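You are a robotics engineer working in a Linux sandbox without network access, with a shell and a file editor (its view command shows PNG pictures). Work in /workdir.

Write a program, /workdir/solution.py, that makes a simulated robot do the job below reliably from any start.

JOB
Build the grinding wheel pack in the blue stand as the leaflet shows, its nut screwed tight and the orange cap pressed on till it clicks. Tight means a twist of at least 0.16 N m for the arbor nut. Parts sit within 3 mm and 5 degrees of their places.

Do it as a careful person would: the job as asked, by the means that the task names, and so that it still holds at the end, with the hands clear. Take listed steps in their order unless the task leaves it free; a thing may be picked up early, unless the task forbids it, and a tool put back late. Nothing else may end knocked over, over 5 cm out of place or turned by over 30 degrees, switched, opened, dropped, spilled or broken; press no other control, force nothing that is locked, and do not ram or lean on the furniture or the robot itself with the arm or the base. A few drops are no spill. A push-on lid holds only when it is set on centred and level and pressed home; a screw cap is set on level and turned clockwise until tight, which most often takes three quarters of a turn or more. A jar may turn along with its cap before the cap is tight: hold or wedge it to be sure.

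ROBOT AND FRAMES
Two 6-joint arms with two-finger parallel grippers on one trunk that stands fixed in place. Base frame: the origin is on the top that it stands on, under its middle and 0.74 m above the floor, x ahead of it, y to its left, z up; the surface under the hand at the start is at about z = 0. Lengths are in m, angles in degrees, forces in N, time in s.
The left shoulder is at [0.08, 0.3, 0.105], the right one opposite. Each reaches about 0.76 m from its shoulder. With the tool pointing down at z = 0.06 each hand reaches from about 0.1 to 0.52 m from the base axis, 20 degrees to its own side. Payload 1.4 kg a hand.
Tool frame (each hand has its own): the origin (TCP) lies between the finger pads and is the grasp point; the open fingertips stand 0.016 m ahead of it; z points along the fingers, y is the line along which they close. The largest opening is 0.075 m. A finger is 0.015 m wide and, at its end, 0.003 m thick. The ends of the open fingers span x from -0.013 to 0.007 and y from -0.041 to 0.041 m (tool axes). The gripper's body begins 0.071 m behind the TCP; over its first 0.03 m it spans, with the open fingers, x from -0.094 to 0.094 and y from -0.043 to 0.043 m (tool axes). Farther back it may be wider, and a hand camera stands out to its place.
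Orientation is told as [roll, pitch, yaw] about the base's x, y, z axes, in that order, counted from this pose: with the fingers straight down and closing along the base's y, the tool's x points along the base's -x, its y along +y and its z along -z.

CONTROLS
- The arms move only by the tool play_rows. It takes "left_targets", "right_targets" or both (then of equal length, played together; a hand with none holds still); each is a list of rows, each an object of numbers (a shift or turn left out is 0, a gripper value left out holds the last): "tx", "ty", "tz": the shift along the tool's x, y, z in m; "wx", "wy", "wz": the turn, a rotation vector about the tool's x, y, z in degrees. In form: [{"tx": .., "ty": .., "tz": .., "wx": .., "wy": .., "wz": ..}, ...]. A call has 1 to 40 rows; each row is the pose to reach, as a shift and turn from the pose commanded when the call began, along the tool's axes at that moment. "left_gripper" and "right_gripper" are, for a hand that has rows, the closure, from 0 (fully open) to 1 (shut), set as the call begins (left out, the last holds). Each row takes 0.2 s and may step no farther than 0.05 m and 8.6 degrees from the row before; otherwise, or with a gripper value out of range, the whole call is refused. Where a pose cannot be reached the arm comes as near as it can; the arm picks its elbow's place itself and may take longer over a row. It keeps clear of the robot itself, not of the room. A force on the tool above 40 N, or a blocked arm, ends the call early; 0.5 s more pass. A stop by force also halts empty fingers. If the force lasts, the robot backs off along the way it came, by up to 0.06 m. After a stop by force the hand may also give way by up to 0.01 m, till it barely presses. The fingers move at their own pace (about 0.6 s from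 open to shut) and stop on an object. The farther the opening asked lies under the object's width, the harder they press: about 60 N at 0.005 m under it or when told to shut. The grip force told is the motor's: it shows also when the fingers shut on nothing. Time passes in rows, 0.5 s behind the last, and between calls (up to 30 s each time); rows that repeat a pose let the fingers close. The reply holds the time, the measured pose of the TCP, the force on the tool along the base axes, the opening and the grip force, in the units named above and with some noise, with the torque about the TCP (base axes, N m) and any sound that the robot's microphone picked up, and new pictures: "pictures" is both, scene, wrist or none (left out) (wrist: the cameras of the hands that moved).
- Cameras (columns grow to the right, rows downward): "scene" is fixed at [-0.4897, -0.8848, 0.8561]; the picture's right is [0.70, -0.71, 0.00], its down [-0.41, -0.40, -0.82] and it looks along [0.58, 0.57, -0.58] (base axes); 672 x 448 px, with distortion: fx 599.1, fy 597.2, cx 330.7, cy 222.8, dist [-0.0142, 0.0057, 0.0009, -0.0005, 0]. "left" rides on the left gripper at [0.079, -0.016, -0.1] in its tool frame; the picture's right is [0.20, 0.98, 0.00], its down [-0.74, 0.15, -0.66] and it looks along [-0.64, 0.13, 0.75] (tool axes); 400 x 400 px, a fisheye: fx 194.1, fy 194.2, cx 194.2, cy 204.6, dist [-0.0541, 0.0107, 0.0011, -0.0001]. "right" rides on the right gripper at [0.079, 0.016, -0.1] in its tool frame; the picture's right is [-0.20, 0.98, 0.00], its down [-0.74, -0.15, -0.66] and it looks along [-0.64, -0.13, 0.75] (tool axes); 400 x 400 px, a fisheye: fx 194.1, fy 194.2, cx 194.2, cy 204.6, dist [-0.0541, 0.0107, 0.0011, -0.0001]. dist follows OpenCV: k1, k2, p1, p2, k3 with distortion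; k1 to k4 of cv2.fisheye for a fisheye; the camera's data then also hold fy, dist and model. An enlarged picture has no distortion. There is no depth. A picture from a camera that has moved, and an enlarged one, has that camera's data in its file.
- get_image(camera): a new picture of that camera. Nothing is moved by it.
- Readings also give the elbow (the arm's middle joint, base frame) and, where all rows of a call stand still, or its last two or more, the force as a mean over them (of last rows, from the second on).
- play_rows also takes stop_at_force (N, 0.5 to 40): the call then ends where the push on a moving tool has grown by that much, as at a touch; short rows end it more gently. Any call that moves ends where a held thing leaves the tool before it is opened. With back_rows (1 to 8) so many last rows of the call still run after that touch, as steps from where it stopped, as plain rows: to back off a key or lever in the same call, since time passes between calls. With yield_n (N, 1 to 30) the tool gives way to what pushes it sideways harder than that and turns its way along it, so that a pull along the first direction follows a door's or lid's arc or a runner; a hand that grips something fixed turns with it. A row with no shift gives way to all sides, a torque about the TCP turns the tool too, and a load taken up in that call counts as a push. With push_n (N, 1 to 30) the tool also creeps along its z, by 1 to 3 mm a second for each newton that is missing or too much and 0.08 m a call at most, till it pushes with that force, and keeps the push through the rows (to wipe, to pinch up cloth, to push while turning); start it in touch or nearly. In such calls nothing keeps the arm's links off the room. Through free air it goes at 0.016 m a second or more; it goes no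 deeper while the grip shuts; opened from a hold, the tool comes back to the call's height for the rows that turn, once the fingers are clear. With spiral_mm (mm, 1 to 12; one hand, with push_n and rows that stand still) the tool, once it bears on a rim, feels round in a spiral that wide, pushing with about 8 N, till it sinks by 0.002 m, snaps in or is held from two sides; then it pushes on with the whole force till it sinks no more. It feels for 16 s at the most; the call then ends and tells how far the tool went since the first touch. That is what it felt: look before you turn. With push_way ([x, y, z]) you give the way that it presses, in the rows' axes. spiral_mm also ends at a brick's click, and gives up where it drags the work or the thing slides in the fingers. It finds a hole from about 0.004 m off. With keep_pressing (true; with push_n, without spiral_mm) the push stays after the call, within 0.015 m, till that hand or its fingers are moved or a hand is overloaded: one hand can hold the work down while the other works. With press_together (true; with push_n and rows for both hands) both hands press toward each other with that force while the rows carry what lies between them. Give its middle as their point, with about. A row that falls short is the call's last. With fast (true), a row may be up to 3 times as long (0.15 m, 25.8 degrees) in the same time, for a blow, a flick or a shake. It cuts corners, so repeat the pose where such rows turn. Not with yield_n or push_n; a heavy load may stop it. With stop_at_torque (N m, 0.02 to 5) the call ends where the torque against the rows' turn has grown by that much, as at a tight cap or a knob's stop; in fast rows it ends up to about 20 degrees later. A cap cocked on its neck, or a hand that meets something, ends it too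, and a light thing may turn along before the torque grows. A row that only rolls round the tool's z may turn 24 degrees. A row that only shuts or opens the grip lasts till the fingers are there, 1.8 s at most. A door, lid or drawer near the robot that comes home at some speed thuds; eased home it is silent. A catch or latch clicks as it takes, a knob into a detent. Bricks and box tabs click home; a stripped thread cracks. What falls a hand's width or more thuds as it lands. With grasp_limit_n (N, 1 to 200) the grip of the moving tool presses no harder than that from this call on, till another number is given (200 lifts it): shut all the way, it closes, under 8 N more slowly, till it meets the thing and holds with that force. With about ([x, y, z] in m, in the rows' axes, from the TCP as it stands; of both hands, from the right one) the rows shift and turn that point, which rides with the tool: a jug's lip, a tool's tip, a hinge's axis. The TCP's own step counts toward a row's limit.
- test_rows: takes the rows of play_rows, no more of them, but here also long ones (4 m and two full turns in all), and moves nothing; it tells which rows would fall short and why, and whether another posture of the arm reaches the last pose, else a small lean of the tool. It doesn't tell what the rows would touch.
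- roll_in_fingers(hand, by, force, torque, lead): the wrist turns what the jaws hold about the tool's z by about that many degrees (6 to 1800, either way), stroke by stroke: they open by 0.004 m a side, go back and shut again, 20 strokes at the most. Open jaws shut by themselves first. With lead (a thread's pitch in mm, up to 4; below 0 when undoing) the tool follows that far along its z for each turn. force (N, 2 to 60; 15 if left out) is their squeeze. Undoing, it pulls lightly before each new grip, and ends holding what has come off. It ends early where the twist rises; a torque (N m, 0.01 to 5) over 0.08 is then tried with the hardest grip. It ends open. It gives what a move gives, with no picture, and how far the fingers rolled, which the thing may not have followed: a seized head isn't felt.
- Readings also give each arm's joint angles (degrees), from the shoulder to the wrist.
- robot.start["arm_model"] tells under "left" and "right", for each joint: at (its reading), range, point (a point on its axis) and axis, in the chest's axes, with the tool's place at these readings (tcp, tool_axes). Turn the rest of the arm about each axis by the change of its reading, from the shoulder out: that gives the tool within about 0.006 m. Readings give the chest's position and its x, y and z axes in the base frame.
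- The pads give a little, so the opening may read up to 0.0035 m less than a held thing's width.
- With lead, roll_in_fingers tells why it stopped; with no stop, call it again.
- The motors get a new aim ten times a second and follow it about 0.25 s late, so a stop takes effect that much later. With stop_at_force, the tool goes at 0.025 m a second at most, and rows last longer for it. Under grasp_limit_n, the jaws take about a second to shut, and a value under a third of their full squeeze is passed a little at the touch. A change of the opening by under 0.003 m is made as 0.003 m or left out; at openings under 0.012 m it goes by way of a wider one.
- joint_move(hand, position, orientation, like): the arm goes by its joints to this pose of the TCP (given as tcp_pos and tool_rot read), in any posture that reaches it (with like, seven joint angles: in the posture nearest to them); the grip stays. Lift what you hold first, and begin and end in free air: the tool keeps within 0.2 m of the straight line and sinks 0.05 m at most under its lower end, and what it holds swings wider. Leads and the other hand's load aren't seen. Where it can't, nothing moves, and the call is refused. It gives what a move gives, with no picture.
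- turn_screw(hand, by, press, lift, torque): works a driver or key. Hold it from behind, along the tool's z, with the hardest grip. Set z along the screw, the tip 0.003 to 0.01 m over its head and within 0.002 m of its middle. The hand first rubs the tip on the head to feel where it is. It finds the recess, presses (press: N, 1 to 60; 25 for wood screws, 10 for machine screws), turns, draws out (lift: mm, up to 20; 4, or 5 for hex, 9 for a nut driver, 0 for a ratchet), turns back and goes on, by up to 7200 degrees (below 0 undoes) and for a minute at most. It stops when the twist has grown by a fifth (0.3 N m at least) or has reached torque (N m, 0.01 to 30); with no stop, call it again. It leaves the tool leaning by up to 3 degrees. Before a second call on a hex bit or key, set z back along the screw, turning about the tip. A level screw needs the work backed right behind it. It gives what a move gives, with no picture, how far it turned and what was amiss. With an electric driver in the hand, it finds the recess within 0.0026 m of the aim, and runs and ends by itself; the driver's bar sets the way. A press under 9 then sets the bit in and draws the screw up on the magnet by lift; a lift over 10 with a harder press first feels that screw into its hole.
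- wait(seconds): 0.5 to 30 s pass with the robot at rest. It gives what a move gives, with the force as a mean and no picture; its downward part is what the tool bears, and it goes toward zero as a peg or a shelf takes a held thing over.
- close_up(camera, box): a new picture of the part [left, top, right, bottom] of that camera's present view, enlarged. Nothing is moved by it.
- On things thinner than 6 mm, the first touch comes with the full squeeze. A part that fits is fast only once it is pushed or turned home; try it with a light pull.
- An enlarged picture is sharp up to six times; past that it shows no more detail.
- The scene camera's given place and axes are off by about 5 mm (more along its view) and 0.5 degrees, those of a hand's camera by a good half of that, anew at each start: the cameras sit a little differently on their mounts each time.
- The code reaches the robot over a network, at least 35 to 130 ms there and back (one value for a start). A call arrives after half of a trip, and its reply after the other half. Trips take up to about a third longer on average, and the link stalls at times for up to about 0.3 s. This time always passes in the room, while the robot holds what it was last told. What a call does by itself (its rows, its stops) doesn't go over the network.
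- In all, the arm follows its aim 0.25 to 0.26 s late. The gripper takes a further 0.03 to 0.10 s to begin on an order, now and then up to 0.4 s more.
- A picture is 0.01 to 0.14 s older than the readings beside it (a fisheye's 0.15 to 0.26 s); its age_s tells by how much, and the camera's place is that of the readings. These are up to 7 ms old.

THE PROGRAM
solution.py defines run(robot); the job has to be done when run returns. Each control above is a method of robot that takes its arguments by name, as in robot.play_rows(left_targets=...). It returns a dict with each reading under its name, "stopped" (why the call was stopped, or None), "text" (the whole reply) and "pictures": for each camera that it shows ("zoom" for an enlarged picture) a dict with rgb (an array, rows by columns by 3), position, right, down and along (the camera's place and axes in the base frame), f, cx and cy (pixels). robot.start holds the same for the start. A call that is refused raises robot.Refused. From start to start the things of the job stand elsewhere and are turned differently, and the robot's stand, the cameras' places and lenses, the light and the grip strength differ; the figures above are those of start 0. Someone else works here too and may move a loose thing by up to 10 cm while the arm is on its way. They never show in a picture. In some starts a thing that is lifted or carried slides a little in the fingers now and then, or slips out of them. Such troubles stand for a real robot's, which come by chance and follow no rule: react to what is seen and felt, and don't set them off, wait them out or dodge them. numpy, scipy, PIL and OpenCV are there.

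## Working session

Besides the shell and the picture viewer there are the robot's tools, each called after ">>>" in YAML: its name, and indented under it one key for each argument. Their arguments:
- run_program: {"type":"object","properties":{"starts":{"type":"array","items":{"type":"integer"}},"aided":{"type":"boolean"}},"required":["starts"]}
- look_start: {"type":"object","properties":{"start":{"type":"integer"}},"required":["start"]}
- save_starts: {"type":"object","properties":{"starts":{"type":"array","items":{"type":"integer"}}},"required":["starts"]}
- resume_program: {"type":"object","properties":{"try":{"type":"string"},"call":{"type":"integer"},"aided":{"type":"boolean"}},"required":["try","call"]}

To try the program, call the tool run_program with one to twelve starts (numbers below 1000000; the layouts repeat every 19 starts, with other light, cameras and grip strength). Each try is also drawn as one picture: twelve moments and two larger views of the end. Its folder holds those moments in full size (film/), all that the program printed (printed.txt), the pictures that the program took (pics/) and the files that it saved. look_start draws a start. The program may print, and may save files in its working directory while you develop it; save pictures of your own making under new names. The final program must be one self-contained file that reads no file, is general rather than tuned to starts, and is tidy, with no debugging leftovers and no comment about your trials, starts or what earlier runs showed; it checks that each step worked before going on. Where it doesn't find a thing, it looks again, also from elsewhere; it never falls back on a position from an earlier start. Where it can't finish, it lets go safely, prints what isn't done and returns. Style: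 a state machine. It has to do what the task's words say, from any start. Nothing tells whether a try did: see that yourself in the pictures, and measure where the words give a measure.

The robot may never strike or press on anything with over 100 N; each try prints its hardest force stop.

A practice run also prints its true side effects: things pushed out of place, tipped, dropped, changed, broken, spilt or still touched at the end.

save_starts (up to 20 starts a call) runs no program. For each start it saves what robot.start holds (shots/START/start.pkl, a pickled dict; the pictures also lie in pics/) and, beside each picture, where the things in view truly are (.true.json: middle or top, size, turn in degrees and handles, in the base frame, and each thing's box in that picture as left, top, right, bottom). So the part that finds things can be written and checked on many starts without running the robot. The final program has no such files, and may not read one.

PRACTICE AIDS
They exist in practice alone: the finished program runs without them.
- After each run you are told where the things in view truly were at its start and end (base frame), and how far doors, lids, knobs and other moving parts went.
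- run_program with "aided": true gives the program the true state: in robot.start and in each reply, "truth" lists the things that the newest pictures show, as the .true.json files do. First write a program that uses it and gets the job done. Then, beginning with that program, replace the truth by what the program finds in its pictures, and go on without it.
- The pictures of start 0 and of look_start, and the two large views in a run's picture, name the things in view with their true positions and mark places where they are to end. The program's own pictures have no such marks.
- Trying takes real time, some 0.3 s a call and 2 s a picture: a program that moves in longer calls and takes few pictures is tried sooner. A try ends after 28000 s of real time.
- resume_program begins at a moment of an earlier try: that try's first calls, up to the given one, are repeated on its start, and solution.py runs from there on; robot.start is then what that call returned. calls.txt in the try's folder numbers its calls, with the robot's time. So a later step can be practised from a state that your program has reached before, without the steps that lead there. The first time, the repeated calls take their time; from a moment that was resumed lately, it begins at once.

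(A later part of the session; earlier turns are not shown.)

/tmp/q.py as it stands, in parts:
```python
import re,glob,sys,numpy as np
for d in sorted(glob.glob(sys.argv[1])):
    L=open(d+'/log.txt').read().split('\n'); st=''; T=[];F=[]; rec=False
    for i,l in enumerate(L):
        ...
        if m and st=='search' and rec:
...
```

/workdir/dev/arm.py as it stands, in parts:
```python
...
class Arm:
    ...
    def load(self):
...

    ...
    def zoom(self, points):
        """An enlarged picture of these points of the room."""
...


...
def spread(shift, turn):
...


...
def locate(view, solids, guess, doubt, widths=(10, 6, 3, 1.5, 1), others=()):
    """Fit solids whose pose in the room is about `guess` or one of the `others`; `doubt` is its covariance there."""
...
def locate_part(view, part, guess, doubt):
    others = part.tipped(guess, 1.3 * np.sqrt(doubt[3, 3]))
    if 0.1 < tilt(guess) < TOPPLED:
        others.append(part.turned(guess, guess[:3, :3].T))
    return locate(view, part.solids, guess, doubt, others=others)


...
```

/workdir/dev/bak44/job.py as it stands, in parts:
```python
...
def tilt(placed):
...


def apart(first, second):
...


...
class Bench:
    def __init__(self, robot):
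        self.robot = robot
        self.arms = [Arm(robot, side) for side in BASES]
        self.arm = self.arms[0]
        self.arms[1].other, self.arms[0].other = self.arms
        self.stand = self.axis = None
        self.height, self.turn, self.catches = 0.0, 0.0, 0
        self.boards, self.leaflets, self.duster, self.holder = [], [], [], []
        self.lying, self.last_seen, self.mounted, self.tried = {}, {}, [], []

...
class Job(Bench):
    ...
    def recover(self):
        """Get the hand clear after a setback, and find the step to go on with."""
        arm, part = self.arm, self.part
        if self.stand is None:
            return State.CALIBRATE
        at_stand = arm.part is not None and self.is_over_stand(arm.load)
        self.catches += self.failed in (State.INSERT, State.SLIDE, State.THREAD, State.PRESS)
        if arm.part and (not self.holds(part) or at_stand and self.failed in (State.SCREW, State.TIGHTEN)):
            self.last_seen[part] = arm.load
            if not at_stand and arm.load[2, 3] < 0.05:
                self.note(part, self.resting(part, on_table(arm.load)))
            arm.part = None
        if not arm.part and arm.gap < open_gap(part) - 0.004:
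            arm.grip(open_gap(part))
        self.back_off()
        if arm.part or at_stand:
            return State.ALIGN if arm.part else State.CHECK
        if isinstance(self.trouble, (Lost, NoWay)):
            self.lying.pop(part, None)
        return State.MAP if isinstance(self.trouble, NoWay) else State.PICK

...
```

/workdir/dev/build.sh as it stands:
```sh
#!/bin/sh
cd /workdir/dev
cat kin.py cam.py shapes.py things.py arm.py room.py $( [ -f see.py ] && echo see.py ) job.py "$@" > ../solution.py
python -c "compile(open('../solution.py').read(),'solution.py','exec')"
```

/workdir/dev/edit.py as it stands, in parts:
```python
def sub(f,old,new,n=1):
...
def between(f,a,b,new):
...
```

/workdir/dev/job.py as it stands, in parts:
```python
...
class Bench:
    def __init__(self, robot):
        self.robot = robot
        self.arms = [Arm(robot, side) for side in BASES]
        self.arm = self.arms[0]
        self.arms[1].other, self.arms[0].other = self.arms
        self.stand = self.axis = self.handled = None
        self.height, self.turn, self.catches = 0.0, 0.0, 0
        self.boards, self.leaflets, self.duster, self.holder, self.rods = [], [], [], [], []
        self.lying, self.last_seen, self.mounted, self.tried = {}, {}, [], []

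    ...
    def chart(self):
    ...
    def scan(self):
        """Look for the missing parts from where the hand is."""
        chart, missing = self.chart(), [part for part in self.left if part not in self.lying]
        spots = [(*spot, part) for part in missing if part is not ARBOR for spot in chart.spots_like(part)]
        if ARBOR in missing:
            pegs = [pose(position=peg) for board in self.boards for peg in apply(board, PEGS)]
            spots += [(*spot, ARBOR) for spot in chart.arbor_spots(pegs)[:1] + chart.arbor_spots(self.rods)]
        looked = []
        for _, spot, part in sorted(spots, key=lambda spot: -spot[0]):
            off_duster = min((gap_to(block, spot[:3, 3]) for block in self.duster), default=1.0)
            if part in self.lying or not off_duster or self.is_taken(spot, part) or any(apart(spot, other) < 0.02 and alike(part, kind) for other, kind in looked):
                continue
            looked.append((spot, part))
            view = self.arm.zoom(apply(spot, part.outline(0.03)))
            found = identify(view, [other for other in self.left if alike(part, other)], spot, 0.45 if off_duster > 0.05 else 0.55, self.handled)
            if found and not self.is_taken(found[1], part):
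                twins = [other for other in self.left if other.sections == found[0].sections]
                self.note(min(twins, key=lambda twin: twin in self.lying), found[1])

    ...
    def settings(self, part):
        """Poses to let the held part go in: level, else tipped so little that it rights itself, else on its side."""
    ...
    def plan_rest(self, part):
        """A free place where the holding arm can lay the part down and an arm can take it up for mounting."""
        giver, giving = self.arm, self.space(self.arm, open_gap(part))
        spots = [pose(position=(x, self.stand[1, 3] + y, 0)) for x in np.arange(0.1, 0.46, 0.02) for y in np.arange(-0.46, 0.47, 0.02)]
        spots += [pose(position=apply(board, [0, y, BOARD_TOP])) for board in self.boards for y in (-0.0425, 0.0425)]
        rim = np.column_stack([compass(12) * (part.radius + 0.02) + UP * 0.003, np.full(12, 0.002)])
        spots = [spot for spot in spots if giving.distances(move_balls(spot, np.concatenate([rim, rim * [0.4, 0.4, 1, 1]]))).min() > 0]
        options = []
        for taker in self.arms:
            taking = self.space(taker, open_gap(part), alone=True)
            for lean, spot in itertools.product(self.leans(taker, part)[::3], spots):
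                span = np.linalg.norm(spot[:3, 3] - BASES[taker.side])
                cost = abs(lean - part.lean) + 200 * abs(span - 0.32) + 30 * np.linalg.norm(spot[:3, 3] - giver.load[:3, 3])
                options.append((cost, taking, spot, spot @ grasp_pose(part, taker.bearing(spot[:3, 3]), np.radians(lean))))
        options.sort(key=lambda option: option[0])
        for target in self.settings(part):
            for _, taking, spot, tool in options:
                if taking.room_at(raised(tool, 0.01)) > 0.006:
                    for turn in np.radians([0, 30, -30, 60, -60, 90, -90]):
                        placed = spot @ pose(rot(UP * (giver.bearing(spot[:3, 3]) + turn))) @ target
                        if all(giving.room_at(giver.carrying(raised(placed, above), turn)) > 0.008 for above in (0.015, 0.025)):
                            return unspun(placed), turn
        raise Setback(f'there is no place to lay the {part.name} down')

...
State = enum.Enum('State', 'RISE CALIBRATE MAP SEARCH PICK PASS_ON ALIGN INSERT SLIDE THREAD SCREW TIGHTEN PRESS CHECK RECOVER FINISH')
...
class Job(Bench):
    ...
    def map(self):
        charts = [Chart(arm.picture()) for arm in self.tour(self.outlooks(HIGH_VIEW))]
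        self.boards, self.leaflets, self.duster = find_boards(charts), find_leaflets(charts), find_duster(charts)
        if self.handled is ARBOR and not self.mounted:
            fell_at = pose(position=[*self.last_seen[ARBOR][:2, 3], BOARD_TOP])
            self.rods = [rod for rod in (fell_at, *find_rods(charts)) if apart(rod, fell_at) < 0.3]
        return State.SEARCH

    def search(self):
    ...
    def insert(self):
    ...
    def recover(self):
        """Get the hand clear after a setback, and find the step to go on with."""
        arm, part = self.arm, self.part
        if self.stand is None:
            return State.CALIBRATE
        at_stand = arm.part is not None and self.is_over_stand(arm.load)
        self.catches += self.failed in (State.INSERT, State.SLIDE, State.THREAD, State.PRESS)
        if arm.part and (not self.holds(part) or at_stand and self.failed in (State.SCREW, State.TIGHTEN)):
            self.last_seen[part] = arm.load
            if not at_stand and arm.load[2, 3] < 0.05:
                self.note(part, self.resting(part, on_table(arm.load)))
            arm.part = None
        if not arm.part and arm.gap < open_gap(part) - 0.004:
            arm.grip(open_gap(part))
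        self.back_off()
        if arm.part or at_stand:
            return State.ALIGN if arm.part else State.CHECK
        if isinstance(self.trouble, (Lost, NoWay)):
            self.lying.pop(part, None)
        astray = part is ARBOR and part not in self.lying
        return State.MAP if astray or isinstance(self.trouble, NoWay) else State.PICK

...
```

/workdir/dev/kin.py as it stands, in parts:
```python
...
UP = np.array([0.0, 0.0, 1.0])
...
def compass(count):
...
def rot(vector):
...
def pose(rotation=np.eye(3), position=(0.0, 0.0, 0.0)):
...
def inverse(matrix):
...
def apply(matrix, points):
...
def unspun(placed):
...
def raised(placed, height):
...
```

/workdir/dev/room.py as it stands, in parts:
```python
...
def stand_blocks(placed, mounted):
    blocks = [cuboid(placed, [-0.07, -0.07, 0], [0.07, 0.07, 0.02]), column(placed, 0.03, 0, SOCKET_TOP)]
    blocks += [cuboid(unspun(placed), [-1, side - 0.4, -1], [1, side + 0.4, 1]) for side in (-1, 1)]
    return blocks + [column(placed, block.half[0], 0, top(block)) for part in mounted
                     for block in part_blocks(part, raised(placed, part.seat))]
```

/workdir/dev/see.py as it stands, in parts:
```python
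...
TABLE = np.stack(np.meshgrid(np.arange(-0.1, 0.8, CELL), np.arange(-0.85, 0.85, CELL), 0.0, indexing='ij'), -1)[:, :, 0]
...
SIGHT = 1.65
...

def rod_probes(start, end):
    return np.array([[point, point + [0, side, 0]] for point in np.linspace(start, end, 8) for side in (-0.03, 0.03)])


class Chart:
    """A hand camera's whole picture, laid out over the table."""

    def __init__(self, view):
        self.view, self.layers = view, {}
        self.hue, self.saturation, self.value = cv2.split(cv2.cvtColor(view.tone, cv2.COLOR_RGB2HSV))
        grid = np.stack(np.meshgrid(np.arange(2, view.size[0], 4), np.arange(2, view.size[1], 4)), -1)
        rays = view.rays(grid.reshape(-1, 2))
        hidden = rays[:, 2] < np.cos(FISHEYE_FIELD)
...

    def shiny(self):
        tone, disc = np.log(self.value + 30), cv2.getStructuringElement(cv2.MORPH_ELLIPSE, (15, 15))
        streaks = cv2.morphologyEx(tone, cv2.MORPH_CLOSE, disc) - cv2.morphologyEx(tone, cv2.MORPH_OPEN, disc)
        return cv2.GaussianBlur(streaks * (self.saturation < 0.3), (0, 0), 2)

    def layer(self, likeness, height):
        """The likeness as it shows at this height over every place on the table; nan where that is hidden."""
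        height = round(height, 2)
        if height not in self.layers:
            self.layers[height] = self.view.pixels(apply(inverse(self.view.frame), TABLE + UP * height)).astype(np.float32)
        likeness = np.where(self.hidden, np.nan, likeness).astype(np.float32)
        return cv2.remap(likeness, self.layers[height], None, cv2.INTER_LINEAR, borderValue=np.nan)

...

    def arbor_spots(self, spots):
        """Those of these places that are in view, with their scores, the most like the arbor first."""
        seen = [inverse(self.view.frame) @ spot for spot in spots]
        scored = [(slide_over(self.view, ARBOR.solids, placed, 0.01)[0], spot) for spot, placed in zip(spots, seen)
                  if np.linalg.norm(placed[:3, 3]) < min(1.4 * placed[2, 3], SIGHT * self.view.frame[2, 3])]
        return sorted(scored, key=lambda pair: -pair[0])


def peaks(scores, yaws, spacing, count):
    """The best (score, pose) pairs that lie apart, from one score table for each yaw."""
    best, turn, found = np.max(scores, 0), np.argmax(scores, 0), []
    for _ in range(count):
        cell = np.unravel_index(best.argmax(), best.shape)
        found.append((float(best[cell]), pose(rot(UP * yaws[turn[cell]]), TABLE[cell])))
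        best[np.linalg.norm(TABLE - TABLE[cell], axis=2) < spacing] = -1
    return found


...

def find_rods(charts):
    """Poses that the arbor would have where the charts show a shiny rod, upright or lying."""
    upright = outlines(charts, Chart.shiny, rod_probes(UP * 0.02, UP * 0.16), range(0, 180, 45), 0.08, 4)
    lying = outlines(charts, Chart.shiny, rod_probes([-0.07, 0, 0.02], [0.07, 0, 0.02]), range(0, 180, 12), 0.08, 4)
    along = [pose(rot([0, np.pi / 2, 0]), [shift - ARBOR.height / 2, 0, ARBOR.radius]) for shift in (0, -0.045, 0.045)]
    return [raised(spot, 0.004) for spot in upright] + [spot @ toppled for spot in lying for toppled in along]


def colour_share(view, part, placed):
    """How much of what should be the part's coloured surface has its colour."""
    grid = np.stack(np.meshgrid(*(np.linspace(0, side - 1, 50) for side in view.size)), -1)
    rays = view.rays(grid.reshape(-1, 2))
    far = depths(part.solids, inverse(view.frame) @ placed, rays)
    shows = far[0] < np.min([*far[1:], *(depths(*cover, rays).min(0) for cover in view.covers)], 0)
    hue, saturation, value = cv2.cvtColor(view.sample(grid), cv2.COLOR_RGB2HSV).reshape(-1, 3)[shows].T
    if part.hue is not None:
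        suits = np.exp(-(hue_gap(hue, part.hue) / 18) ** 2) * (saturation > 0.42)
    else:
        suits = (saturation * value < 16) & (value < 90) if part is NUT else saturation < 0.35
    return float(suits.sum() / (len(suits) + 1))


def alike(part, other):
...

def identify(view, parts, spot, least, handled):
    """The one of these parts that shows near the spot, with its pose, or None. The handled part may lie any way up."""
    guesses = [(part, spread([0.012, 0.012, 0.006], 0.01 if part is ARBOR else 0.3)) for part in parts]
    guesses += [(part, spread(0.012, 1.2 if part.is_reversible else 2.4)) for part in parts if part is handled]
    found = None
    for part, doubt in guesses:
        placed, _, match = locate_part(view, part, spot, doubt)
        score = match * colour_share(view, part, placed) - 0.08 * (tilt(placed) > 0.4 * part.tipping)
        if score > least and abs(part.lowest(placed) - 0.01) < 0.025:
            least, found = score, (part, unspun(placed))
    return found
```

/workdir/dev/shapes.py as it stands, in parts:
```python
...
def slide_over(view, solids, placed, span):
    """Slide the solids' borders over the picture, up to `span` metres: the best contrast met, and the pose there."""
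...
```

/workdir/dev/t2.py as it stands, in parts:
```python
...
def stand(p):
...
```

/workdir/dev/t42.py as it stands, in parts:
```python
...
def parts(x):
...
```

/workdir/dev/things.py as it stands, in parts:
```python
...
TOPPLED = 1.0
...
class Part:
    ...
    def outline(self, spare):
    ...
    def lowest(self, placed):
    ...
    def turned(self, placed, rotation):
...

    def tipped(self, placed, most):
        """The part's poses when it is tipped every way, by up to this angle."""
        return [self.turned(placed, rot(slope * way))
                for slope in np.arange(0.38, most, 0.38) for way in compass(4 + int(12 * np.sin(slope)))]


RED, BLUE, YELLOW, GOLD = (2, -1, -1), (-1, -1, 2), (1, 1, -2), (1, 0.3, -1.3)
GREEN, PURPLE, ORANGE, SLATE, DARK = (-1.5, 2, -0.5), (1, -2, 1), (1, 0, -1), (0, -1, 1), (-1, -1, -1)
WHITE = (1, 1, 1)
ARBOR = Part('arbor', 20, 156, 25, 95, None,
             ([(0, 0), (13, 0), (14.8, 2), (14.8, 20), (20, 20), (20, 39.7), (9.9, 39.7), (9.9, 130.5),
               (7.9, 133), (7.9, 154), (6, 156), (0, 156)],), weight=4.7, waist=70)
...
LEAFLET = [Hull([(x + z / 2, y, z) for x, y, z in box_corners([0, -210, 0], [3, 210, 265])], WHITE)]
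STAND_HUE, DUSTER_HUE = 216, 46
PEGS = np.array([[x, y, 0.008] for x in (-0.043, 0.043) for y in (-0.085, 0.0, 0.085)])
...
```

View /tmp/a.png

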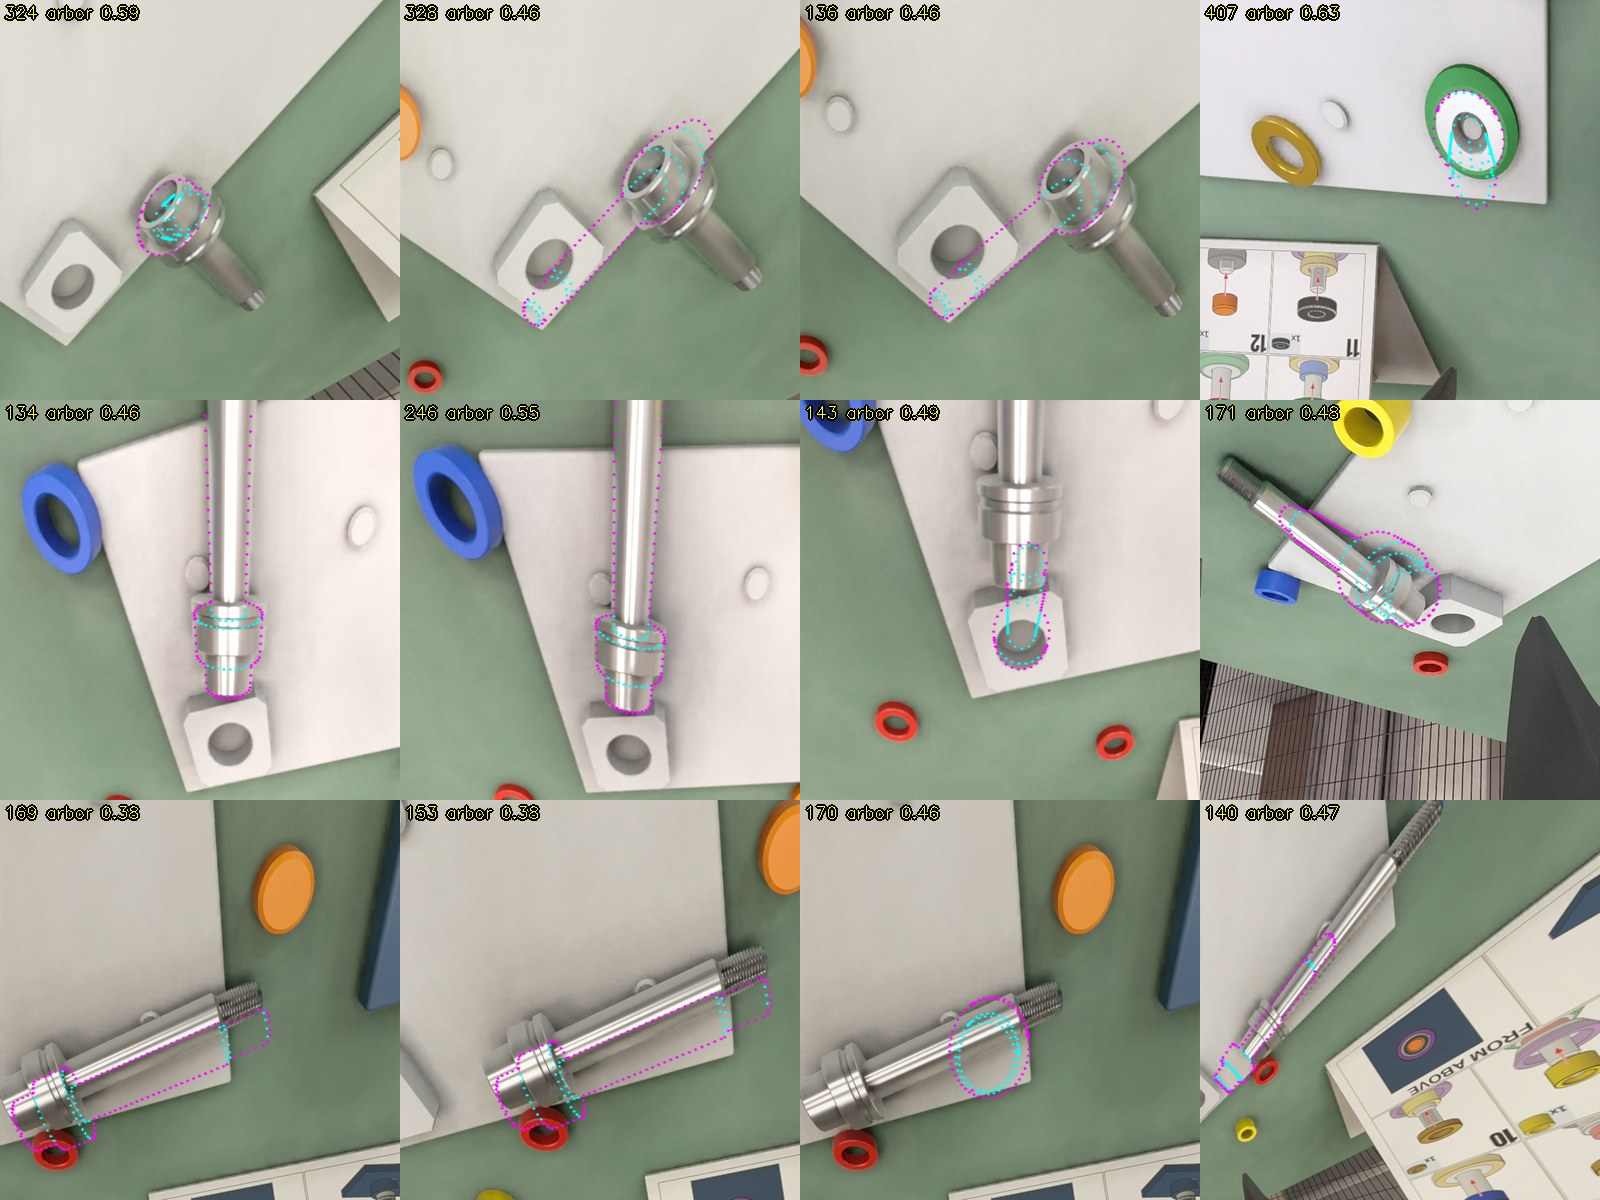

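```bash
cd /workdir/dev; cat > /tmp/e.py <<'EOF'
import sys; sys.path.insert(0,'/workdir/dev')
from edit import *
between('see.py',"def rod_probes","class Chart","")
between('see.py',"    def shiny","    def layer","")
between('see.py',"def find_rods","def colour_share","")
between('see.py',"    def arbor_spots","def peaks(",'''    def shows(self, spot):
        seen = apply(inverse(self.view.frame), spot[:3, 3])
        return np.linalg.norm(seen) < min(1.4 * seen[2], SIGHT * self.view.frame[2, 3])

    def arbor_spots(self, boards):
        spots = filter(self.shows, [pose(position=peg) for board in boards for peg in apply(board, PEGS)])
        scored = [(slide_over(self.view, ARBOR.solids, inverse(self.view.frame) @ spot, 0.01)[0], spot) for spot in spots]
        return sorted(scored, key=lambda pair: -pair[0])[:1]

    def fallen_arbor_spots(self, last_seen):
        """Places all round where the arbor was lost, for it standing and for it lying; the nearer score higher."""
        spots = [pose(position=cell) for cell in TABLE[::20, ::20].reshape(-1, 3)]
        return [(-apart(spot, last_seen), ARBOR.turned(spot, rot([slope, 0, 0])))
                for spot in filter(self.shows, spots) if apart(spot, last_seen) < 0.25 for slope in (0.0, 1.7)]


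''')
between('see.py',"def identify(",None,'''def fallen_poses(part, spot):
    """The ways that a part may have come to rest at the spot after a fall."""
    slopes = [max(0.3, tilt(spot))] if part is ARBOR else np.arange(1, 5 if part.is_reversible else 9) * np.pi / 8
    poses = [placed for slope in slopes for placed in part.tipped(part.righted(spot), slope)]
    return [raised(placed, 0.006 - part.lowest(placed)) for placed in (spot, *poses)]


def identify(arm, parts, spot, least, fallen):
    """The one of these parts that a closer look shows near the spot, and its pose; None if it shows none."""
    poses = fallen_poses(fallen, spot) if fallen in parts else [spot]
    view = arm.zoom(np.concatenate([apply(placed, parts[0].outline(0.03)) for placed in poses]))
    fits = [(part, locate_part(view, part, poses[0], spread([0.012, 0.012, 0.006], 0.01 if part is ARBOR else 0.3))) for part in parts]
    if fallen in parts:
        fits.append((fallen, locate(view, fallen.solids, poses[0], spread([0.016, 0.016, 0.01], 0.1), others=poses[1:])))
    found = []
    for part, (placed, _, match) in fits:
        score = match * colour_share(view, part, placed) - 0.06 * (tilt(placed) > 0.4 * part.tipping)
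        if score > least and abs(part.lowest(placed) - 0.01) < 0.025:
            least, found = score, (part, unspun(placed))
    return found
'''.replace("found = []","found = None"))
between('things.py',"    def tipped(","\n\nRED, BLUE",'''    def righted(self, placed):
        return self.turned(placed, placed[:3, :3].T)

    def tipped(self, placed, slope):
        return [self.turned(placed, rot(slope * way)) for way in compass(4 + int((11 + 140 * self.height) * np.sin(slope)))]
''')
between('arm.py',"    others = part.tipped","    return locate(view, part.solids",'''    others = part.tipped(guess, 0.38) if doubt[3, 3] > 0.04 else []
    if 0.1 < tilt(guess) < TOPPLED:
        others.append(part.righted(guess))
''')
sub('job.py',", self.holder, self.rods = [], [], [], [], []",", self.holder = [], [], [], []")
between('job.py',"            pegs = [pose","        looked = []",'''            places = chart.fallen_arbor_spots(self.last_seen[ARBOR]) if self.handled else chart.arbor_spots(self.boards)
            spots += [(*spot, ARBOR) for spot in places]
''')
sub('job.py',"apart(spot, other) < 0.02 and alike","np.allclose(spot, other, atol=0.015) and alike")
sub('job.py',"""            view = self.arm.zoom(apply(spot, part.outline(0.03)))
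            found = identify(view, [other for other in self.left if alike(part, other)], spot,""",
"""            kin = [part] + [other for other in self.left if other is not part and alike(part, other)]
            found = identify(self.arm, kin, spot,""")
between('job.py',"        if self.handled is ARBOR and","        return State.SEARCH","")
sub('job.py',"""        astray = part is ARBOR and part not in self.lying
        return State.MAP if astray or isinstance""","        return State.MAP if isinstance")
EOF
python /tmp/e.py; ./build.sh debug.py x9.py
```

```text
(no output)
```

>>> run_program:
  starts: [6,12,14,9,16]
  aided: true

```text
start 6: the program ran to its end; ended at 1162 s after 567 calls; force stops 0; side effects: none; picture: runs/048_start6/film.png
truly, at the start (base frame, m): arbor stand middle [0.248, -0.101, 0.023], turned -90.0 degrees; grinding arbor middle [0.298, -0.463, 0.087], turned -89.0 degrees; red spacer middle [0.297, -0.521, 0.009], turned 14.0 degrees; gold flat wheel middle [0.332, 0.037, 0.013], turned -23.0 degrees; blue spacer middle [0.153, -0.285, 0.012], turned -67.0 degrees; green bevel wheel middle [0.309, 0.213, 0.014], turned -92.0 degrees; red spacer middle [0.355, -0.38, 0.009], turned -105.0 degrees; purple cup wheel middle [0.477, 0.153, 0.009], turned 69.0 degrees; yellow spacer middle [0.413, -0.451, 0.011], turned -77.0 degrees; brass washer middle [0.062, 0.143, 0.004], turned -52.0 degrees; arbor nut middle [0.185, 0.221, 0.014], turned -113.0 degrees; thread cap middle [0.261, -0.218, 0.008], turned 5.0 degrees; spacer board middle [0.255, -0.378, 0.015], turned -89.0 degrees; leaflet middle [0.519, -0.116, 0.133], turned -92.0 degrees; duster middle [0.236, 0.392, 0.023], its own corners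 [[0.281, 0.43, 0.001], [0.337, 0.334, 0.002], [0.233, 0.406, 0.058], [0.212, 0.495, 0.001]], 23% lying open; wheel board middle [0.264, 0.129, 0.007], turned -92.0 degrees
truly, at the end (base frame, m): arbor stand middle [0.248, -0.101, 0.023], turned -90.0 degrees; grinding arbor middle [0.301, -0.315, 0.025], turned -177.0 degrees; red spacer middle [0.297, -0.521, 0.009], turned 14.0 degrees; gold flat wheel middle [0.332, 0.037, 0.013], turned -23.0 degrees; blue spacer middle [0.153, -0.285, 0.012], turned -67.0 degrees; green bevel wheel middle [0.309, 0.213, 0.014], turned -92.0 degrees; red spacer middle [0.355, -0.38, 0.009], turned -105.0 degrees; purple cup wheel middle [0.477, 0.153, 0.009], turned 69.0 degrees; yellow spacer middle [0.413, -0.451, 0.011], turned -77.0 degrees; arbor nut middle [0.185, 0.221, 0.014], turned -113.0 degrees; thread cap middle [0.261, -0.218, 0.008], turned 5.0 degrees; duster middle [0.236, 0.392, 0.023], its own corners [[0.281, 0.43, 0.001], [0.337, 0.334, 0.002], [0.233, 0.406, 0.058], [0.212, 0.495, 0.001]], 23% lying open; spacer board middle [0.255, -0.378, 0.015], turned -89.0 degrees; wheel board middle [0.264, 0.129, 0.007], turned -92.0 degrees
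setback 143 pick arbor : the arbor is not where it was expected
setback 147 pick arbor : no hand can get at the arbor
setback 168 pick arbor : no hand can get at the arbor
setback 189 pick arbor : no hand can get at the arbor
setback 210 pick arbor : no hand can get at the arbor
setback 231 pick arbor : no hand can get at the arbor
setback 252 pick arbor : no hand can get at the arbor
setback 273 pick arbor : no hand can get at the arbor
setback 294 pick arbor : no hand can get at the arbor
setback 315 pick arbor : no hand can get at the arbor
setback 336 pick arbor : no hand can get at the arbor
setback 357 pick arbor : no hand can get at the arbor
setback 378 pick arbor : no hand can get at the arbor
setback 399 pick arbor : no hand can get at the arbor
setback 420 pick arbor : no hand can get at the arbor
setback 441 pick arbor : no hand can get at the arbor
setback 462 pick arbor : no hand can get at the arbor
setback 483 pick arbor : no hand can get at the arbor
setback 504 pick arbor : no hand can get at the arbor
setback 525 pick arbor : no hand can get at the arbor
setback 546 pick arbor : no hand can get at the arbor
0 no hand can get at the arbor
calls 567 cpu 261

start 12: the program ran to its end; ended at 1173 s after 588 calls; force stops 0; side effects: none; picture: runs/048_start12/film.png
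truly, at the start (base frame, m): arbor stand middle [0.295, 0.012, 0.023], turned -88.0 degrees; grinding arbor middle [0.363, -0.295, 0.087], turned -90.0 degrees; red spacer middle [0.479, -0.233, 0.005], turned -108.0 degrees; gold flat wheel middle [0.114, 0.152, 0.005], turned 170.0 degrees; blue spacer middle [0.244, -0.353, 0.012], turned 24.0 degrees; green bevel wheel middle [0.368, 0.338, 0.014], turned -90.0 degrees; red spacer middle [0.411, -0.405, 0.005], turned 126.0 degrees; purple cup wheel middle [0.38, 0.183, 0.017], turned 2.0 degrees; yellow spacer middle [0.223, -0.168, 0.016], turned 96.0 degrees; brass washer middle [0.495, 0.406, 0.004], turned 43.0 degrees; arbor nut middle [0.292, 0.193, 0.014], turned -32.0 degrees; thread cap middle [0.422, -0.145, 0.008], turned -118.0 degrees; wheel board middle [0.326, 0.253, 0.007], turned -90.0 degrees; spacer board middle [0.32, -0.21, 0.015], turned -90.0 degrees; duster middle [0.286, 0.542, 0.023], its own corners [[0.331, 0.58, 0.001], [0.387, 0.484, 0.002], [0.283, 0.556, 0.058], [0.262, 0.645, 0.001]], 23% lying open; leaflet middle [0.583, 0.022, 0.133], turned -95.0 degrees
truly, at the end (base frame, m): arbor stand middle [0.295, 0.012, 0.023], turned -88.0 degrees; grinding arbor middle [0.24, -0.44, 0.016], turned 109.0 degrees; red spacer middle [0.479, -0.233, 0.005], turned -108.0 degrees; gold flat wheel middle [0.114, 0.152, 0.005], turned 170.0 degrees; blue spacer middle [0.224, -0.355, 0.008], turned 33.0 degrees; green bevel wheel middle [0.368, 0.338, 0.014], turned -90.0 degrees; red spacer middle [0.411, -0.405, 0.005], turned 126.0 degrees; purple cup wheel middle [0.38, 0.183, 0.017], turned 2.0 degrees; yellow spacer middle [0.222, -0.168, 0.016], turned 96.0 degrees; brass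 washer middle [0.495, 0.406, 0.004], turned 43.0 degrees; arbor nut middle [0.292, 0.193, 0.014], turned -32.0 degrees; thread cap middle [0.422, -0.145, 0.008], turned -118.0 degrees; spacer board middle [0.32, -0.21, 0.015], turned -90.0 degrees; duster middle [0.286, 0.542, 0.023], its own corners [[0.331, 0.58, 0.001], [0.387, 0.484, 0.002], [0.283, 0.556, 0.058], [0.262, 0.645, 0.001]], 23% lying open; wheel board middle [0.326, 0.253, 0.007], turned -90.0 degrees; leaflet middle [0.583, 0.022, 0.133], turned -95.0 degrees
setback 123 pick arbor : no hand can get at the arbor
setback 145 pick arbor : no hand can get at the arbor
setback 166 pick arbor : no hand can get at the arbor
setback 187 pick arbor : no hand can get at the arbor
setback 208 pick arbor : no hand can get at the arbor
setback 229 pick arbor : no hand can get at the arbor
setback 250 pick arbor : no hand can get at the arbor
setback 271 pick arbor : no hand can get at the arbor
setback 292 pick arbor : no hand can get at the arbor
setback 313 pick arbor : no hand can get at the arbor
setback 334 pick arbor : no hand can get at the arbor
setback 355 pick arbor : no hand can get at the arbor
setback 376 pick arbor : no hand can get at the arbor
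setback 397 pick arbor : no hand can get at the arbor
setback 428 pick arbor : the fingers missed the arbor
setback 433 pick arbor : no hand can get at the arbor
setback 454 pick arbor : no hand can get at the arbor
setback 475 pick arbor : no hand can get at the arbor
setback 504 pick arbor : no hand can get at the arbor
setback 525 pick arbor : no hand can get at the arbor
setback 546 pick arbor : no hand can get at the arbor
setback 567 pick arbor : no hand can get at the arbor
0 no hand can get at the arbor
calls 588 cpu 278

start 14: the program ran to its end; ended at 264 s after 160 calls; force stops 0; side effects: none; picture: runs/048_start14/film.png
truly, at the start (base frame, m): arbor stand middle [0.221, -0.13, 0.023], turned -97.0 degrees; grinding arbor middle [0.313, -0.445, 0.087], turned -90.0 degrees; red spacer middle [0.296, -0.585, 0.005], turned 154.0 degrees; gold flat wheel middle [0.185, 0.056, 0.013], turned -168.0 degrees; blue spacer middle [0.058, -0.464, 0.008], turned -158.0 degrees; green bevel wheel middle [0.306, 0.198, 0.014], turned -89.0 degrees; red spacer middle [0.346, -0.237, 0.013], turned -58.0 degrees; purple cup wheel middle [0.12, 0.162, 0.009], turned 142.0 degrees; yellow spacer middle [0.341, -0.089, 0.011], turned -76.0 degrees; brass washer middle [0.33, 0.071, 0.012], turned 165.0 degrees; arbor nut middle [0.221, 0.231, 0.014], turned 140.0 degrees; thread cap middle [0.198, -0.443, 0.016], turned -159.0 degrees; spacer board middle [0.27, -0.36, 0.015], turned -90.0 degrees; duster middle [0.236, 0.392, 0.023], its own corners [[0.281, 0.43, 0.001], [0.337, 0.334, 0.002], [0.233, 0.406, 0.058], [0.212, 0.495, 0.001]], 23% lying open; leaflet middle [0.507, -0.101, 0.133], turned -86.0 degrees; wheel board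 middle [0.264, 0.112, 0.007], turned -89.0 degrees
truly, at the end (base frame, m): arbor stand middle [0.221, -0.13, 0.023], turned -97.0 degrees; grinding arbor middle [0.221, -0.13, 0.103], turned 13.0 degrees; red spacer middle [0.296, -0.585, 0.005], turned 154.0 degrees; gold flat wheel middle [0.185, 0.056, 0.013], turned -168.0 degrees; blue spacer middle [0.058, -0.464, 0.008], turned -158.0 degrees; green bevel wheel middle [0.306, 0.198, 0.014], turned -89.0 degrees; red spacer middle [0.348, -0.237, 0.013], turned -59.0 degrees; purple cup wheel middle [0.12, 0.162, 0.009], turned 142.0 degrees; yellow spacer middle [0.341, -0.089, 0.011], turned -76.0 degrees; brass washer middle [0.33, 0.071, 0.012], turned 165.0 degrees; arbor nut middle [0.221, 0.231, 0.014], turned 140.0 degrees; thread cap middle [0.199, -0.442, 0.016], turned -159.0 degrees; duster middle [0.236, 0.392, 0.023], its own corners [[0.281, 0.43, 0.001], [0.337, 0.334, 0.002], [0.233, 0.406, 0.058], [0.212, 0.495, 0.001]], 23% lying open; leaflet middle [0.507, -0.101, 0.133], turned -86.0 degrees; wheel board middle [0.264, 0.112, 0.007], turned -89.0 degrees; spacer board middle [0.276, -0.354, 0.015], turned -87.0 degrees
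1 a pose is out of reach
calls 160 cpu 44

start 9: the program ran to its end; ended at 793 s after 539 calls; force stops 0; side effects: none; picture: runs/048_start9/film.png
truly, at the start (base frame, m): arbor stand middle [0.282, -0.077, 0.023], turned -93.0 degrees; grinding arbor middle [0.366, -0.384, 0.087], turned -85.0 degrees; red spacer middle [0.237, -0.308, 0.013], turned 51.0 degrees; gold flat wheel middle [0.377, 0.117, 0.013], turned -180.0 degrees; blue spacer middle [0.337, -0.251, 0.016], turned -146.0 degrees; green bevel wheel middle [0.379, 0.245, 0.014], turned -95.0 degrees; red spacer middle [0.236, -0.381, 0.013], turned 136.0 degrees; purple cup wheel middle [0.283, 0.303, 0.015], turned 177.0 degrees; yellow spacer middle [0.154, -0.5, 0.011], turned -125.0 degrees; brass washer middle [0.396, -0.034, 0.004], turned -89.0 degrees; arbor nut middle [0.263, 0.031, 0.012], turned -92.0 degrees; thread cap middle [0.403, -0.202, 0.013], turned 46.0 degrees; spacer board middle [0.316, -0.303, 0.015], turned -85.0 degrees; wheel board middle [0.33, 0.164, 0.007], turned -95.0 degrees; duster middle [0.286, 0.442, 0.023], its own corners [[0.331, 0.48, 0.001], [0.387, 0.384, 0.002], [0.283, 0.456, 0.058], [0.262, 0.545, 0.001]], 23% lying open; leaflet middle [0.572, -0.095, 0.133], turned -91.0 degrees
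truly, at the end (base frame, m): arbor stand middle [0.282, -0.077, 0.023], turned -93.0 degrees; grinding arbor middle [0.348, -0.565, 0.016], turned -134.0 degrees; red spacer middle [0.237, -0.308, 0.013], turned 51.0 degrees; gold flat wheel middle [0.377, 0.117, 0.013], turned -180.0 degrees; blue spacer middle [0.337, -0.251, 0.016], turned -146.0 degrees; green bevel wheel middle [0.379, 0.245, 0.014], turned -95.0 degrees; red spacer middle [0.236, -0.381, 0.013], turned 136.0 degrees; purple cup wheel middle [0.283, 0.303, 0.015], turned 177.0 degrees; brass washer middle [0.396, -0.034, 0.004], turned -89.0 degrees; arbor nut middle [0.263, 0.031, 0.012], turned -92.0 degrees; thread cap middle [0.403, -0.202, 0.013], turned 46.0 degrees; duster middle [0.286, 0.442, 0.023], its own corners [[0.331, 0.48, 0.001], [0.387, 0.384, 0.002], [0.283, 0.456, 0.058], [0.262, 0.545, 0.001]], 23% lying open; spacer board middle [0.316, -0.303, 0.015], turned -85.0 degrees; wheel board middle [0.33, 0.164, 0.007], turned -95.0 degrees
setback 518 pick arbor : the arbor is not where it was expected
setback 529 pick arbor : the arbor is not where it was expected
setback 536 pick arbor : the arbor is not where it was expected
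0 the arbor is not where it was expected
calls 539 cpu 137

start 16: the program ran to its end; ended at 921 s after 482 calls; force stops 0; side effects: none; picture: runs/048_start16/film.png
truly, at the start (base frame, m): arbor stand middle [0.287, -0.168, 0.023], turned -86.0 degrees; grinding arbor middle [0.363, -0.495, 0.087], turned -90.0 degrees; red spacer middle [0.22, -0.435, 0.009], turned 99.0 degrees; gold flat wheel middle [0.235, 0.162, 0.013], turned 116.0 degrees; blue spacer middle [0.282, -0.381, 0.016], turned -164.0 degrees; green bevel wheel middle [0.362, 0.155, 0.014], turned -90.0 degrees; red spacer middle [0.412, -0.227, 0.005], turned -50.0 degrees; purple cup wheel middle [0.135, 0.014, 0.009], turned 132.0 degrees; yellow spacer middle [0.359, -0.552, 0.015], turned -96.0 degrees; brass washer middle [0.421, -0.047, 0.009], turned -91.0 degrees; arbor nut middle [0.506, 0.169, 0.006], turned 139.0 degrees; thread cap middle [0.191, -0.286, 0.008], turned -36.0 degrees; duster middle [0.286, 0.342, 0.023], its own corners [[0.331, 0.38, 0.001], [0.387, 0.284, 0.002], [0.283, 0.356, 0.058], [0.262, 0.445, 0.001]], 23% lying open; spacer board middle [0.32, -0.41, 0.015], turned -90.0 degrees; leaflet middle [0.575, -0.164, 0.133], turned -91.0 degrees; wheel board middle [0.32, 0.07, 0.007], turned -90.0 degrees
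truly, at the end (base frame, m): arbor stand middle [0.287, -0.168, 0.023], turned -86.0 degrees; grinding arbor middle [0.306, -0.368, 0.024], turned 58.0 degrees; red spacer middle [0.22, -0.435, 0.009], turned 100.0 degrees; gold flat wheel middle [0.235, 0.162, 0.013], turned 116.0 degrees; blue spacer middle [0.304, -0.322, 0.016], turned -136.0 degrees; green bevel wheel middle [0.362, 0.155, 0.014], turned -90.0 degrees; red spacer middle [0.412, -0.227, 0.005], turned -50.0 degrees; purple cup wheel middle [0.135, 0.014, 0.009], turned 132.0 degrees; yellow spacer middle [0.359, -0.552, 0.015], turned -96.0 degrees; brass washer middle [0.421, -0.047, 0.009], turned -91.0 degrees; arbor nut middle [0.506, 0.169, 0.006], turned 139.0 degrees; thread cap middle [0.191, -0.286, 0.008], turned -36.0 degrees; spacer board middle [0.32, -0.41, 0.015], turned -90.0 degrees; duster middle [0.286, 0.342, 0.023], its own corners [[0.331, 0.38, 0.001], [0.387, 0.284, 0.002], [0.283, 0.356, 0.058], [0.262, 0.445, 0.001]], 23% lying open; wheel board middle [0.32, 0.07, 0.007], turned -90.0 degrees; leaflet middle [0.575, -0.164, 0.133], turned -91.0 degrees
setback 128 pick arbor : no hand can get at the arbor
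setback 164 pick arbor : no hand can get at the arbor
setback 185 pick arbor : no hand can get at the arbor
setback 206 pick arbor : no hand can get at the arbor
setback 227 pick arbor : no hand can get at the arbor
setback 248 pick arbor : no hand can get at the arbor
setback 277 pick arbor : a pose is out of reach
setback 299 pick arbor : no hand can get at the arbor
setback 324 pick arbor : the arbor is not where it was expected
setback 331 pick arbor : no hand can get at the arbor
setback 356 pick arbor : the arbor is not where it was expected
setback 363 pick arbor : the arbor is not where it was expected
setback 370 pick arbor : the arbor is not where it was expected
setback 377 pick arbor : no hand can get at the arbor
setback 398 pick arbor : no hand can get at the arbor
setback 419 pick arbor : no hand can get at the arbor
setback 440 pick arbor : no hand can get at the arbor
setback 461 pick arbor : no hand can get at the arbor
0 no hand can get at the arbor
calls 482 cpu 204
```

```bash
cd /workdir; python /tmp/q.py 'runs/048*'
```

```text
048_start12 T [] F [(56.64, 376, 454), (56.64, 334, 446), (56.64, 292, 446), (55.68, 1025, 445), (55.68, 628, 446)]
048_start14 T [(0.49, 139, 12), (0.0, 130, 18)] F [(0.45, 131, 16), (0.42, 133, 47), (0.3, 137, 90), (0.28, 135, 124), (0.0, 138, 25)]
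048_start16 T [] F [(60.48, 523, 376), (58.56, 529, 380), (58.56, 526, 378), (54.72, 262, 404), (53.76, 220, 360)]
048_start6 T [] F [(70.3, 329, 397), (70.3, 119, 398), (69.35, 455, 401), (68.4, 665, 397), (68.4, 497, 402)]
048_start9 T [(21.0, 159, 13), (0.67, 248, 12), (0.48, 322, 11), (0.46, 160, 18), (0.4, 244, 11)] F [(62.4, 330, 115), (56.64, 327, 112), (53.76, 333, 87), (44.0, 185, 168), (42.24, 319, 75)]
```

```bash
cd /workdir; cat > acc.py <<'EOF'
import pickle,cv2,numpy as np,glob,re,sys
ims=[]
for d in sorted(glob.glob(sys.argv[1])):
    I,F=pickle.load(open(d+'/fits.pkl','rb')); L=open(d+'/log.txt').read().split('\n'); st=''; rec=False; ks=[]; seen=[]
    for i,l in enumerate(L):
        if '== ' in l: st=l.split('== ')[1].split()[0]; rec|=st=='recover'
        if rec and st=='search' and '  note ' in l:
            p=l[l.rindex('['):]; q=np.array(p.strip('[] ').split(),float)
            if any(np.linalg.norm(q-s)<15 for s in seen): continue
            seen.append(q)
            ks+=[int(re.search(r'fit#(\d+)',x)[1]) for x in L[i-10:i] if 'fit#' in x and p in x][:1]
    print(d,ks); ims+=[cv2.resize(cv2.imdecode(I[k],1),(320,320),interpolation=cv2.INTER_AREA) for k in ks[:int(sys.argv[2])]]
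while len(ims)%5: ims.append(ims[0]*0)
cv2.imwrite('/tmp/a.png',np.vstack([np.hstack(ims[i:i+5]) for i in range(0,len(ims),5)]))
EOF
python acc.py 'runs/048*' 3;  sed -n '/== recover/,$p' runs/048_start9/log.txt | grep "grasp\|== pa\|SETB\|note" | uniq -f2 | sed 's/  */ /g'| cut -c1-80 | head -32
```

```text
runs/048_start12 [124, 209, 250, 800]
runs/048_start14 [139]
runs/048_start16 [109, 179, 220, 304, 475, 521, 527]
runs/048_start6 [116, 119, 455]
runs/048_start9 [248, 328]
[188 256s] note arbor [ 372.2 -314.7 28.6]
[188 256s] grasp right turn -20 lean 6 lift 0.0 0.0
[192 264s] note arbor [ 366.4 -313.5 30.1]
[192 264s] grasp right turn -20 lean 6 lift 0.0 0.0
[196 269s] note arbor [ 367.3 -313.7 31.9]
[200 275s] == pass_on arbor
[206 289s] note arbor [ 320. -496.7 20. ]
[207 293s] grasp right turn 0 lean 6 lift 0.0 0.0
[210 295s] note arbor [ 319.8 -494.8 22.2]
[210 295s] grasp right turn 0 lean 6 lift 0.0 0.0
[214 300s] note arbor [ 320.2 -496. 22.1]
[223 313s] == pass_on arbor
[229 325s] note arbor [ 300. -516.7 20. ]
[229 325s] grasp right turn 0 lean 10 lift 0.0 0.0
[232 327s] note arbor [ 303.1 -510.8 14.5]
[232 327s] grasp right turn 0 lean 6 lift 0.0 0.0
[236 332s] note arbor [ 300.2 -516.1 15.3]
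[240 338s] == pass_on arbor
[246 350s] note arbor [ 300. -516.7 20. ]
[246 350s] grasp right turn 0 lean 10 lift 0.0 0.0
[249 353s] note arbor [ 300.2 -507.9 12. ]
[249 353s] grasp right turn 0 lean 6 lift 0.0 0.0
[253 358s] note arbor [ 300.2 -515.5 14.8]
[260 368s] == pass_on arbor
[266 380s] note arbor [ 300. -516.7 20. ]
[266 380s] grasp right turn 0 lean 10 lift 0.0 0.0
[269 383s] note arbor [ 300.8 -510.8 17.8]
[269 383s] grasp right turn 0 lean 6 lift 0.0 0.0
[273 388s] note arbor [ 298.6 -516.5 16.8]
[277 394s] == pass_on arbor
[283 406s] note arbor [ 300. -516.7 20. ]
[283 406s] grasp right turn 0 lean 10 lift 0.0 0.0
```

View /tmp/a.png

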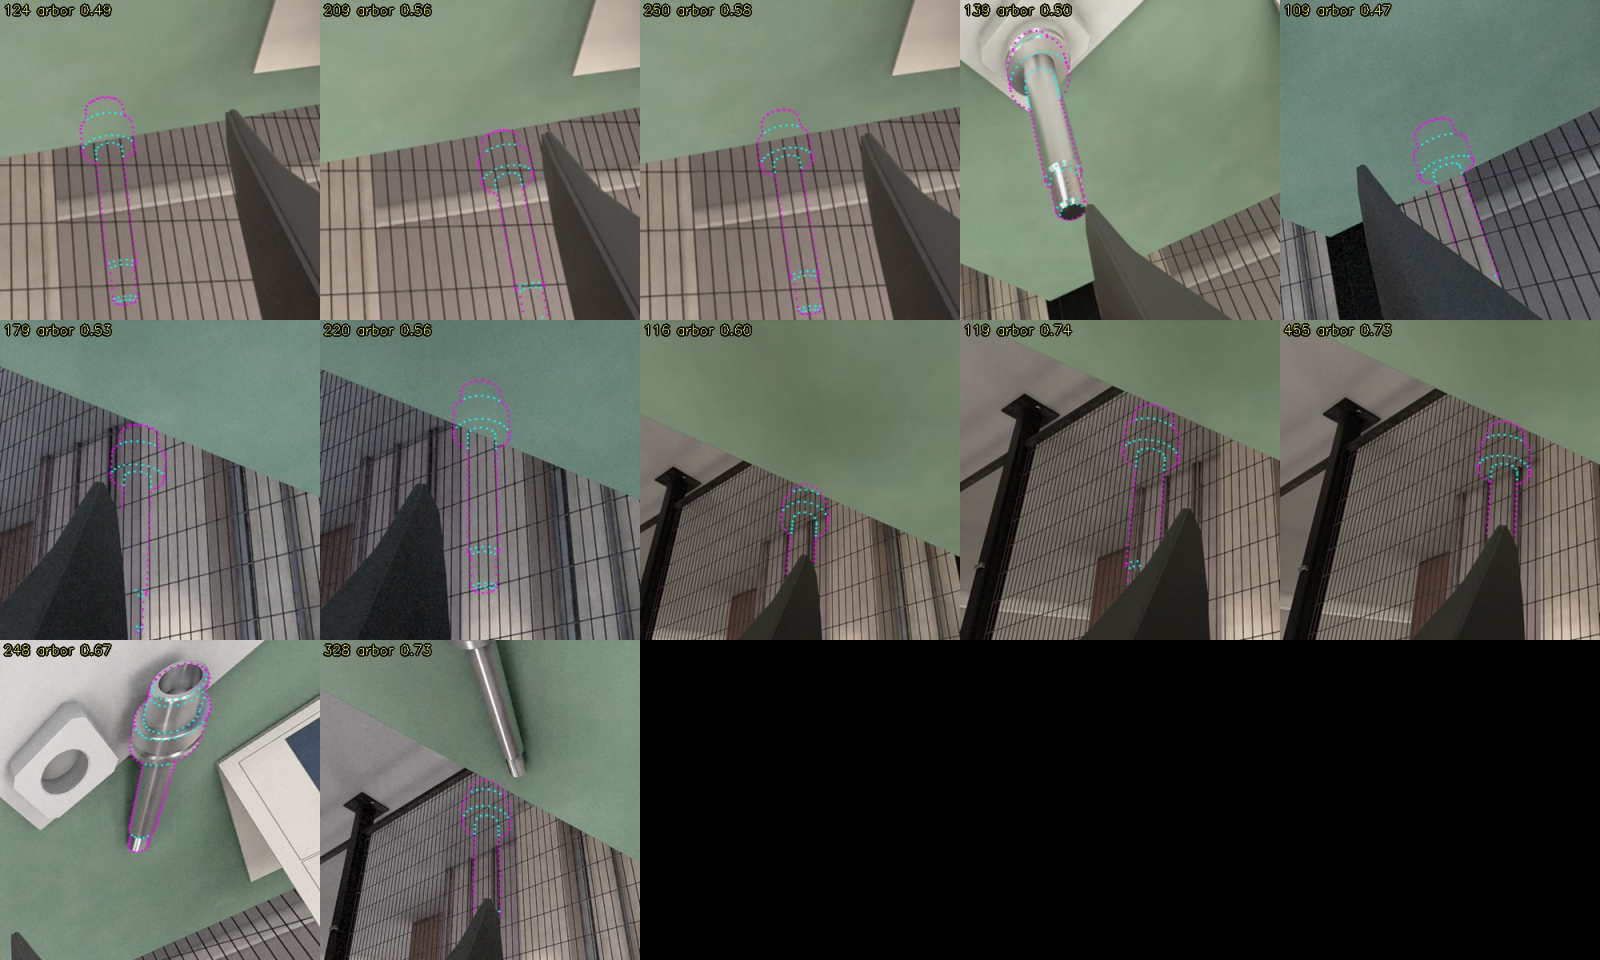

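```bash
cd /workdir/dev; cat > /tmp/e.py <<'EOF'
import sys; sys.path.insert(0,'/workdir/dev')
from edit import *
between('see.py',"    def fallen_arbor_spots","def peaks(",'''    def fallen_arbor_spots(self, lost_at, stand):
        """Poses all round where the arbor was lost that show against the table, not the fence; the nearer score higher."""
        eye, spots = self.view.frame[:3, 3], []
        for cell, (slope, within) in itertools.product(TABLE[::20, ::20].reshape(-1, 3), ((0.0, 0.12), (1.7, 0.25))):
            tip = cell + UP * ARBOR.height * (slope == 0)
            backdrop = eye + (tip - eye) * eye[2] / (eye[2] - tip[2])
            spot = pose(position=cell)
            if apart(spot, lost_at) < within and self.shows(spot) and abs(backdrop[1] - stand[1, 3]) < TABLE_HALF_WIDTH - 0.03:
                spots.append((-apart(spot, lost_at), ARBOR.turned(spot, rot([slope, 0, 0]))))
        return spots


''')
sub('room.py',"[-1, side - 0.4, -1], [1, side + 0.4, 1]) for side in (-1, 1)]","[-1, low, -1], [1, low + 1, 1]) for low in (TABLE_HALF_WIDTH, -TABLE_HALF_WIDTH - 1)]")
sub('things.py',"STAND_HUE, DUSTER_HUE","TABLE_HALF_WIDTH = 0.6\nSTAND_HUE, DUSTER_HUE")
sub('job.py',"""        for target in self.settings(part):
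""","""        for target in self.settings(part):
            turns = sorted(np.radians([0, 30, -30, 60, -60, 100, -100]), key=lambda turn: target[0, 2] * np.cos(turn))
""")
sub('job.py',"for turn in np.radians([0, 30, -30, 60, -60, 90, -90]):","for turn in turns:")
EOF
python /tmp/e.py; ./build.sh debug.py x9.py
```

```text
(no output)
```

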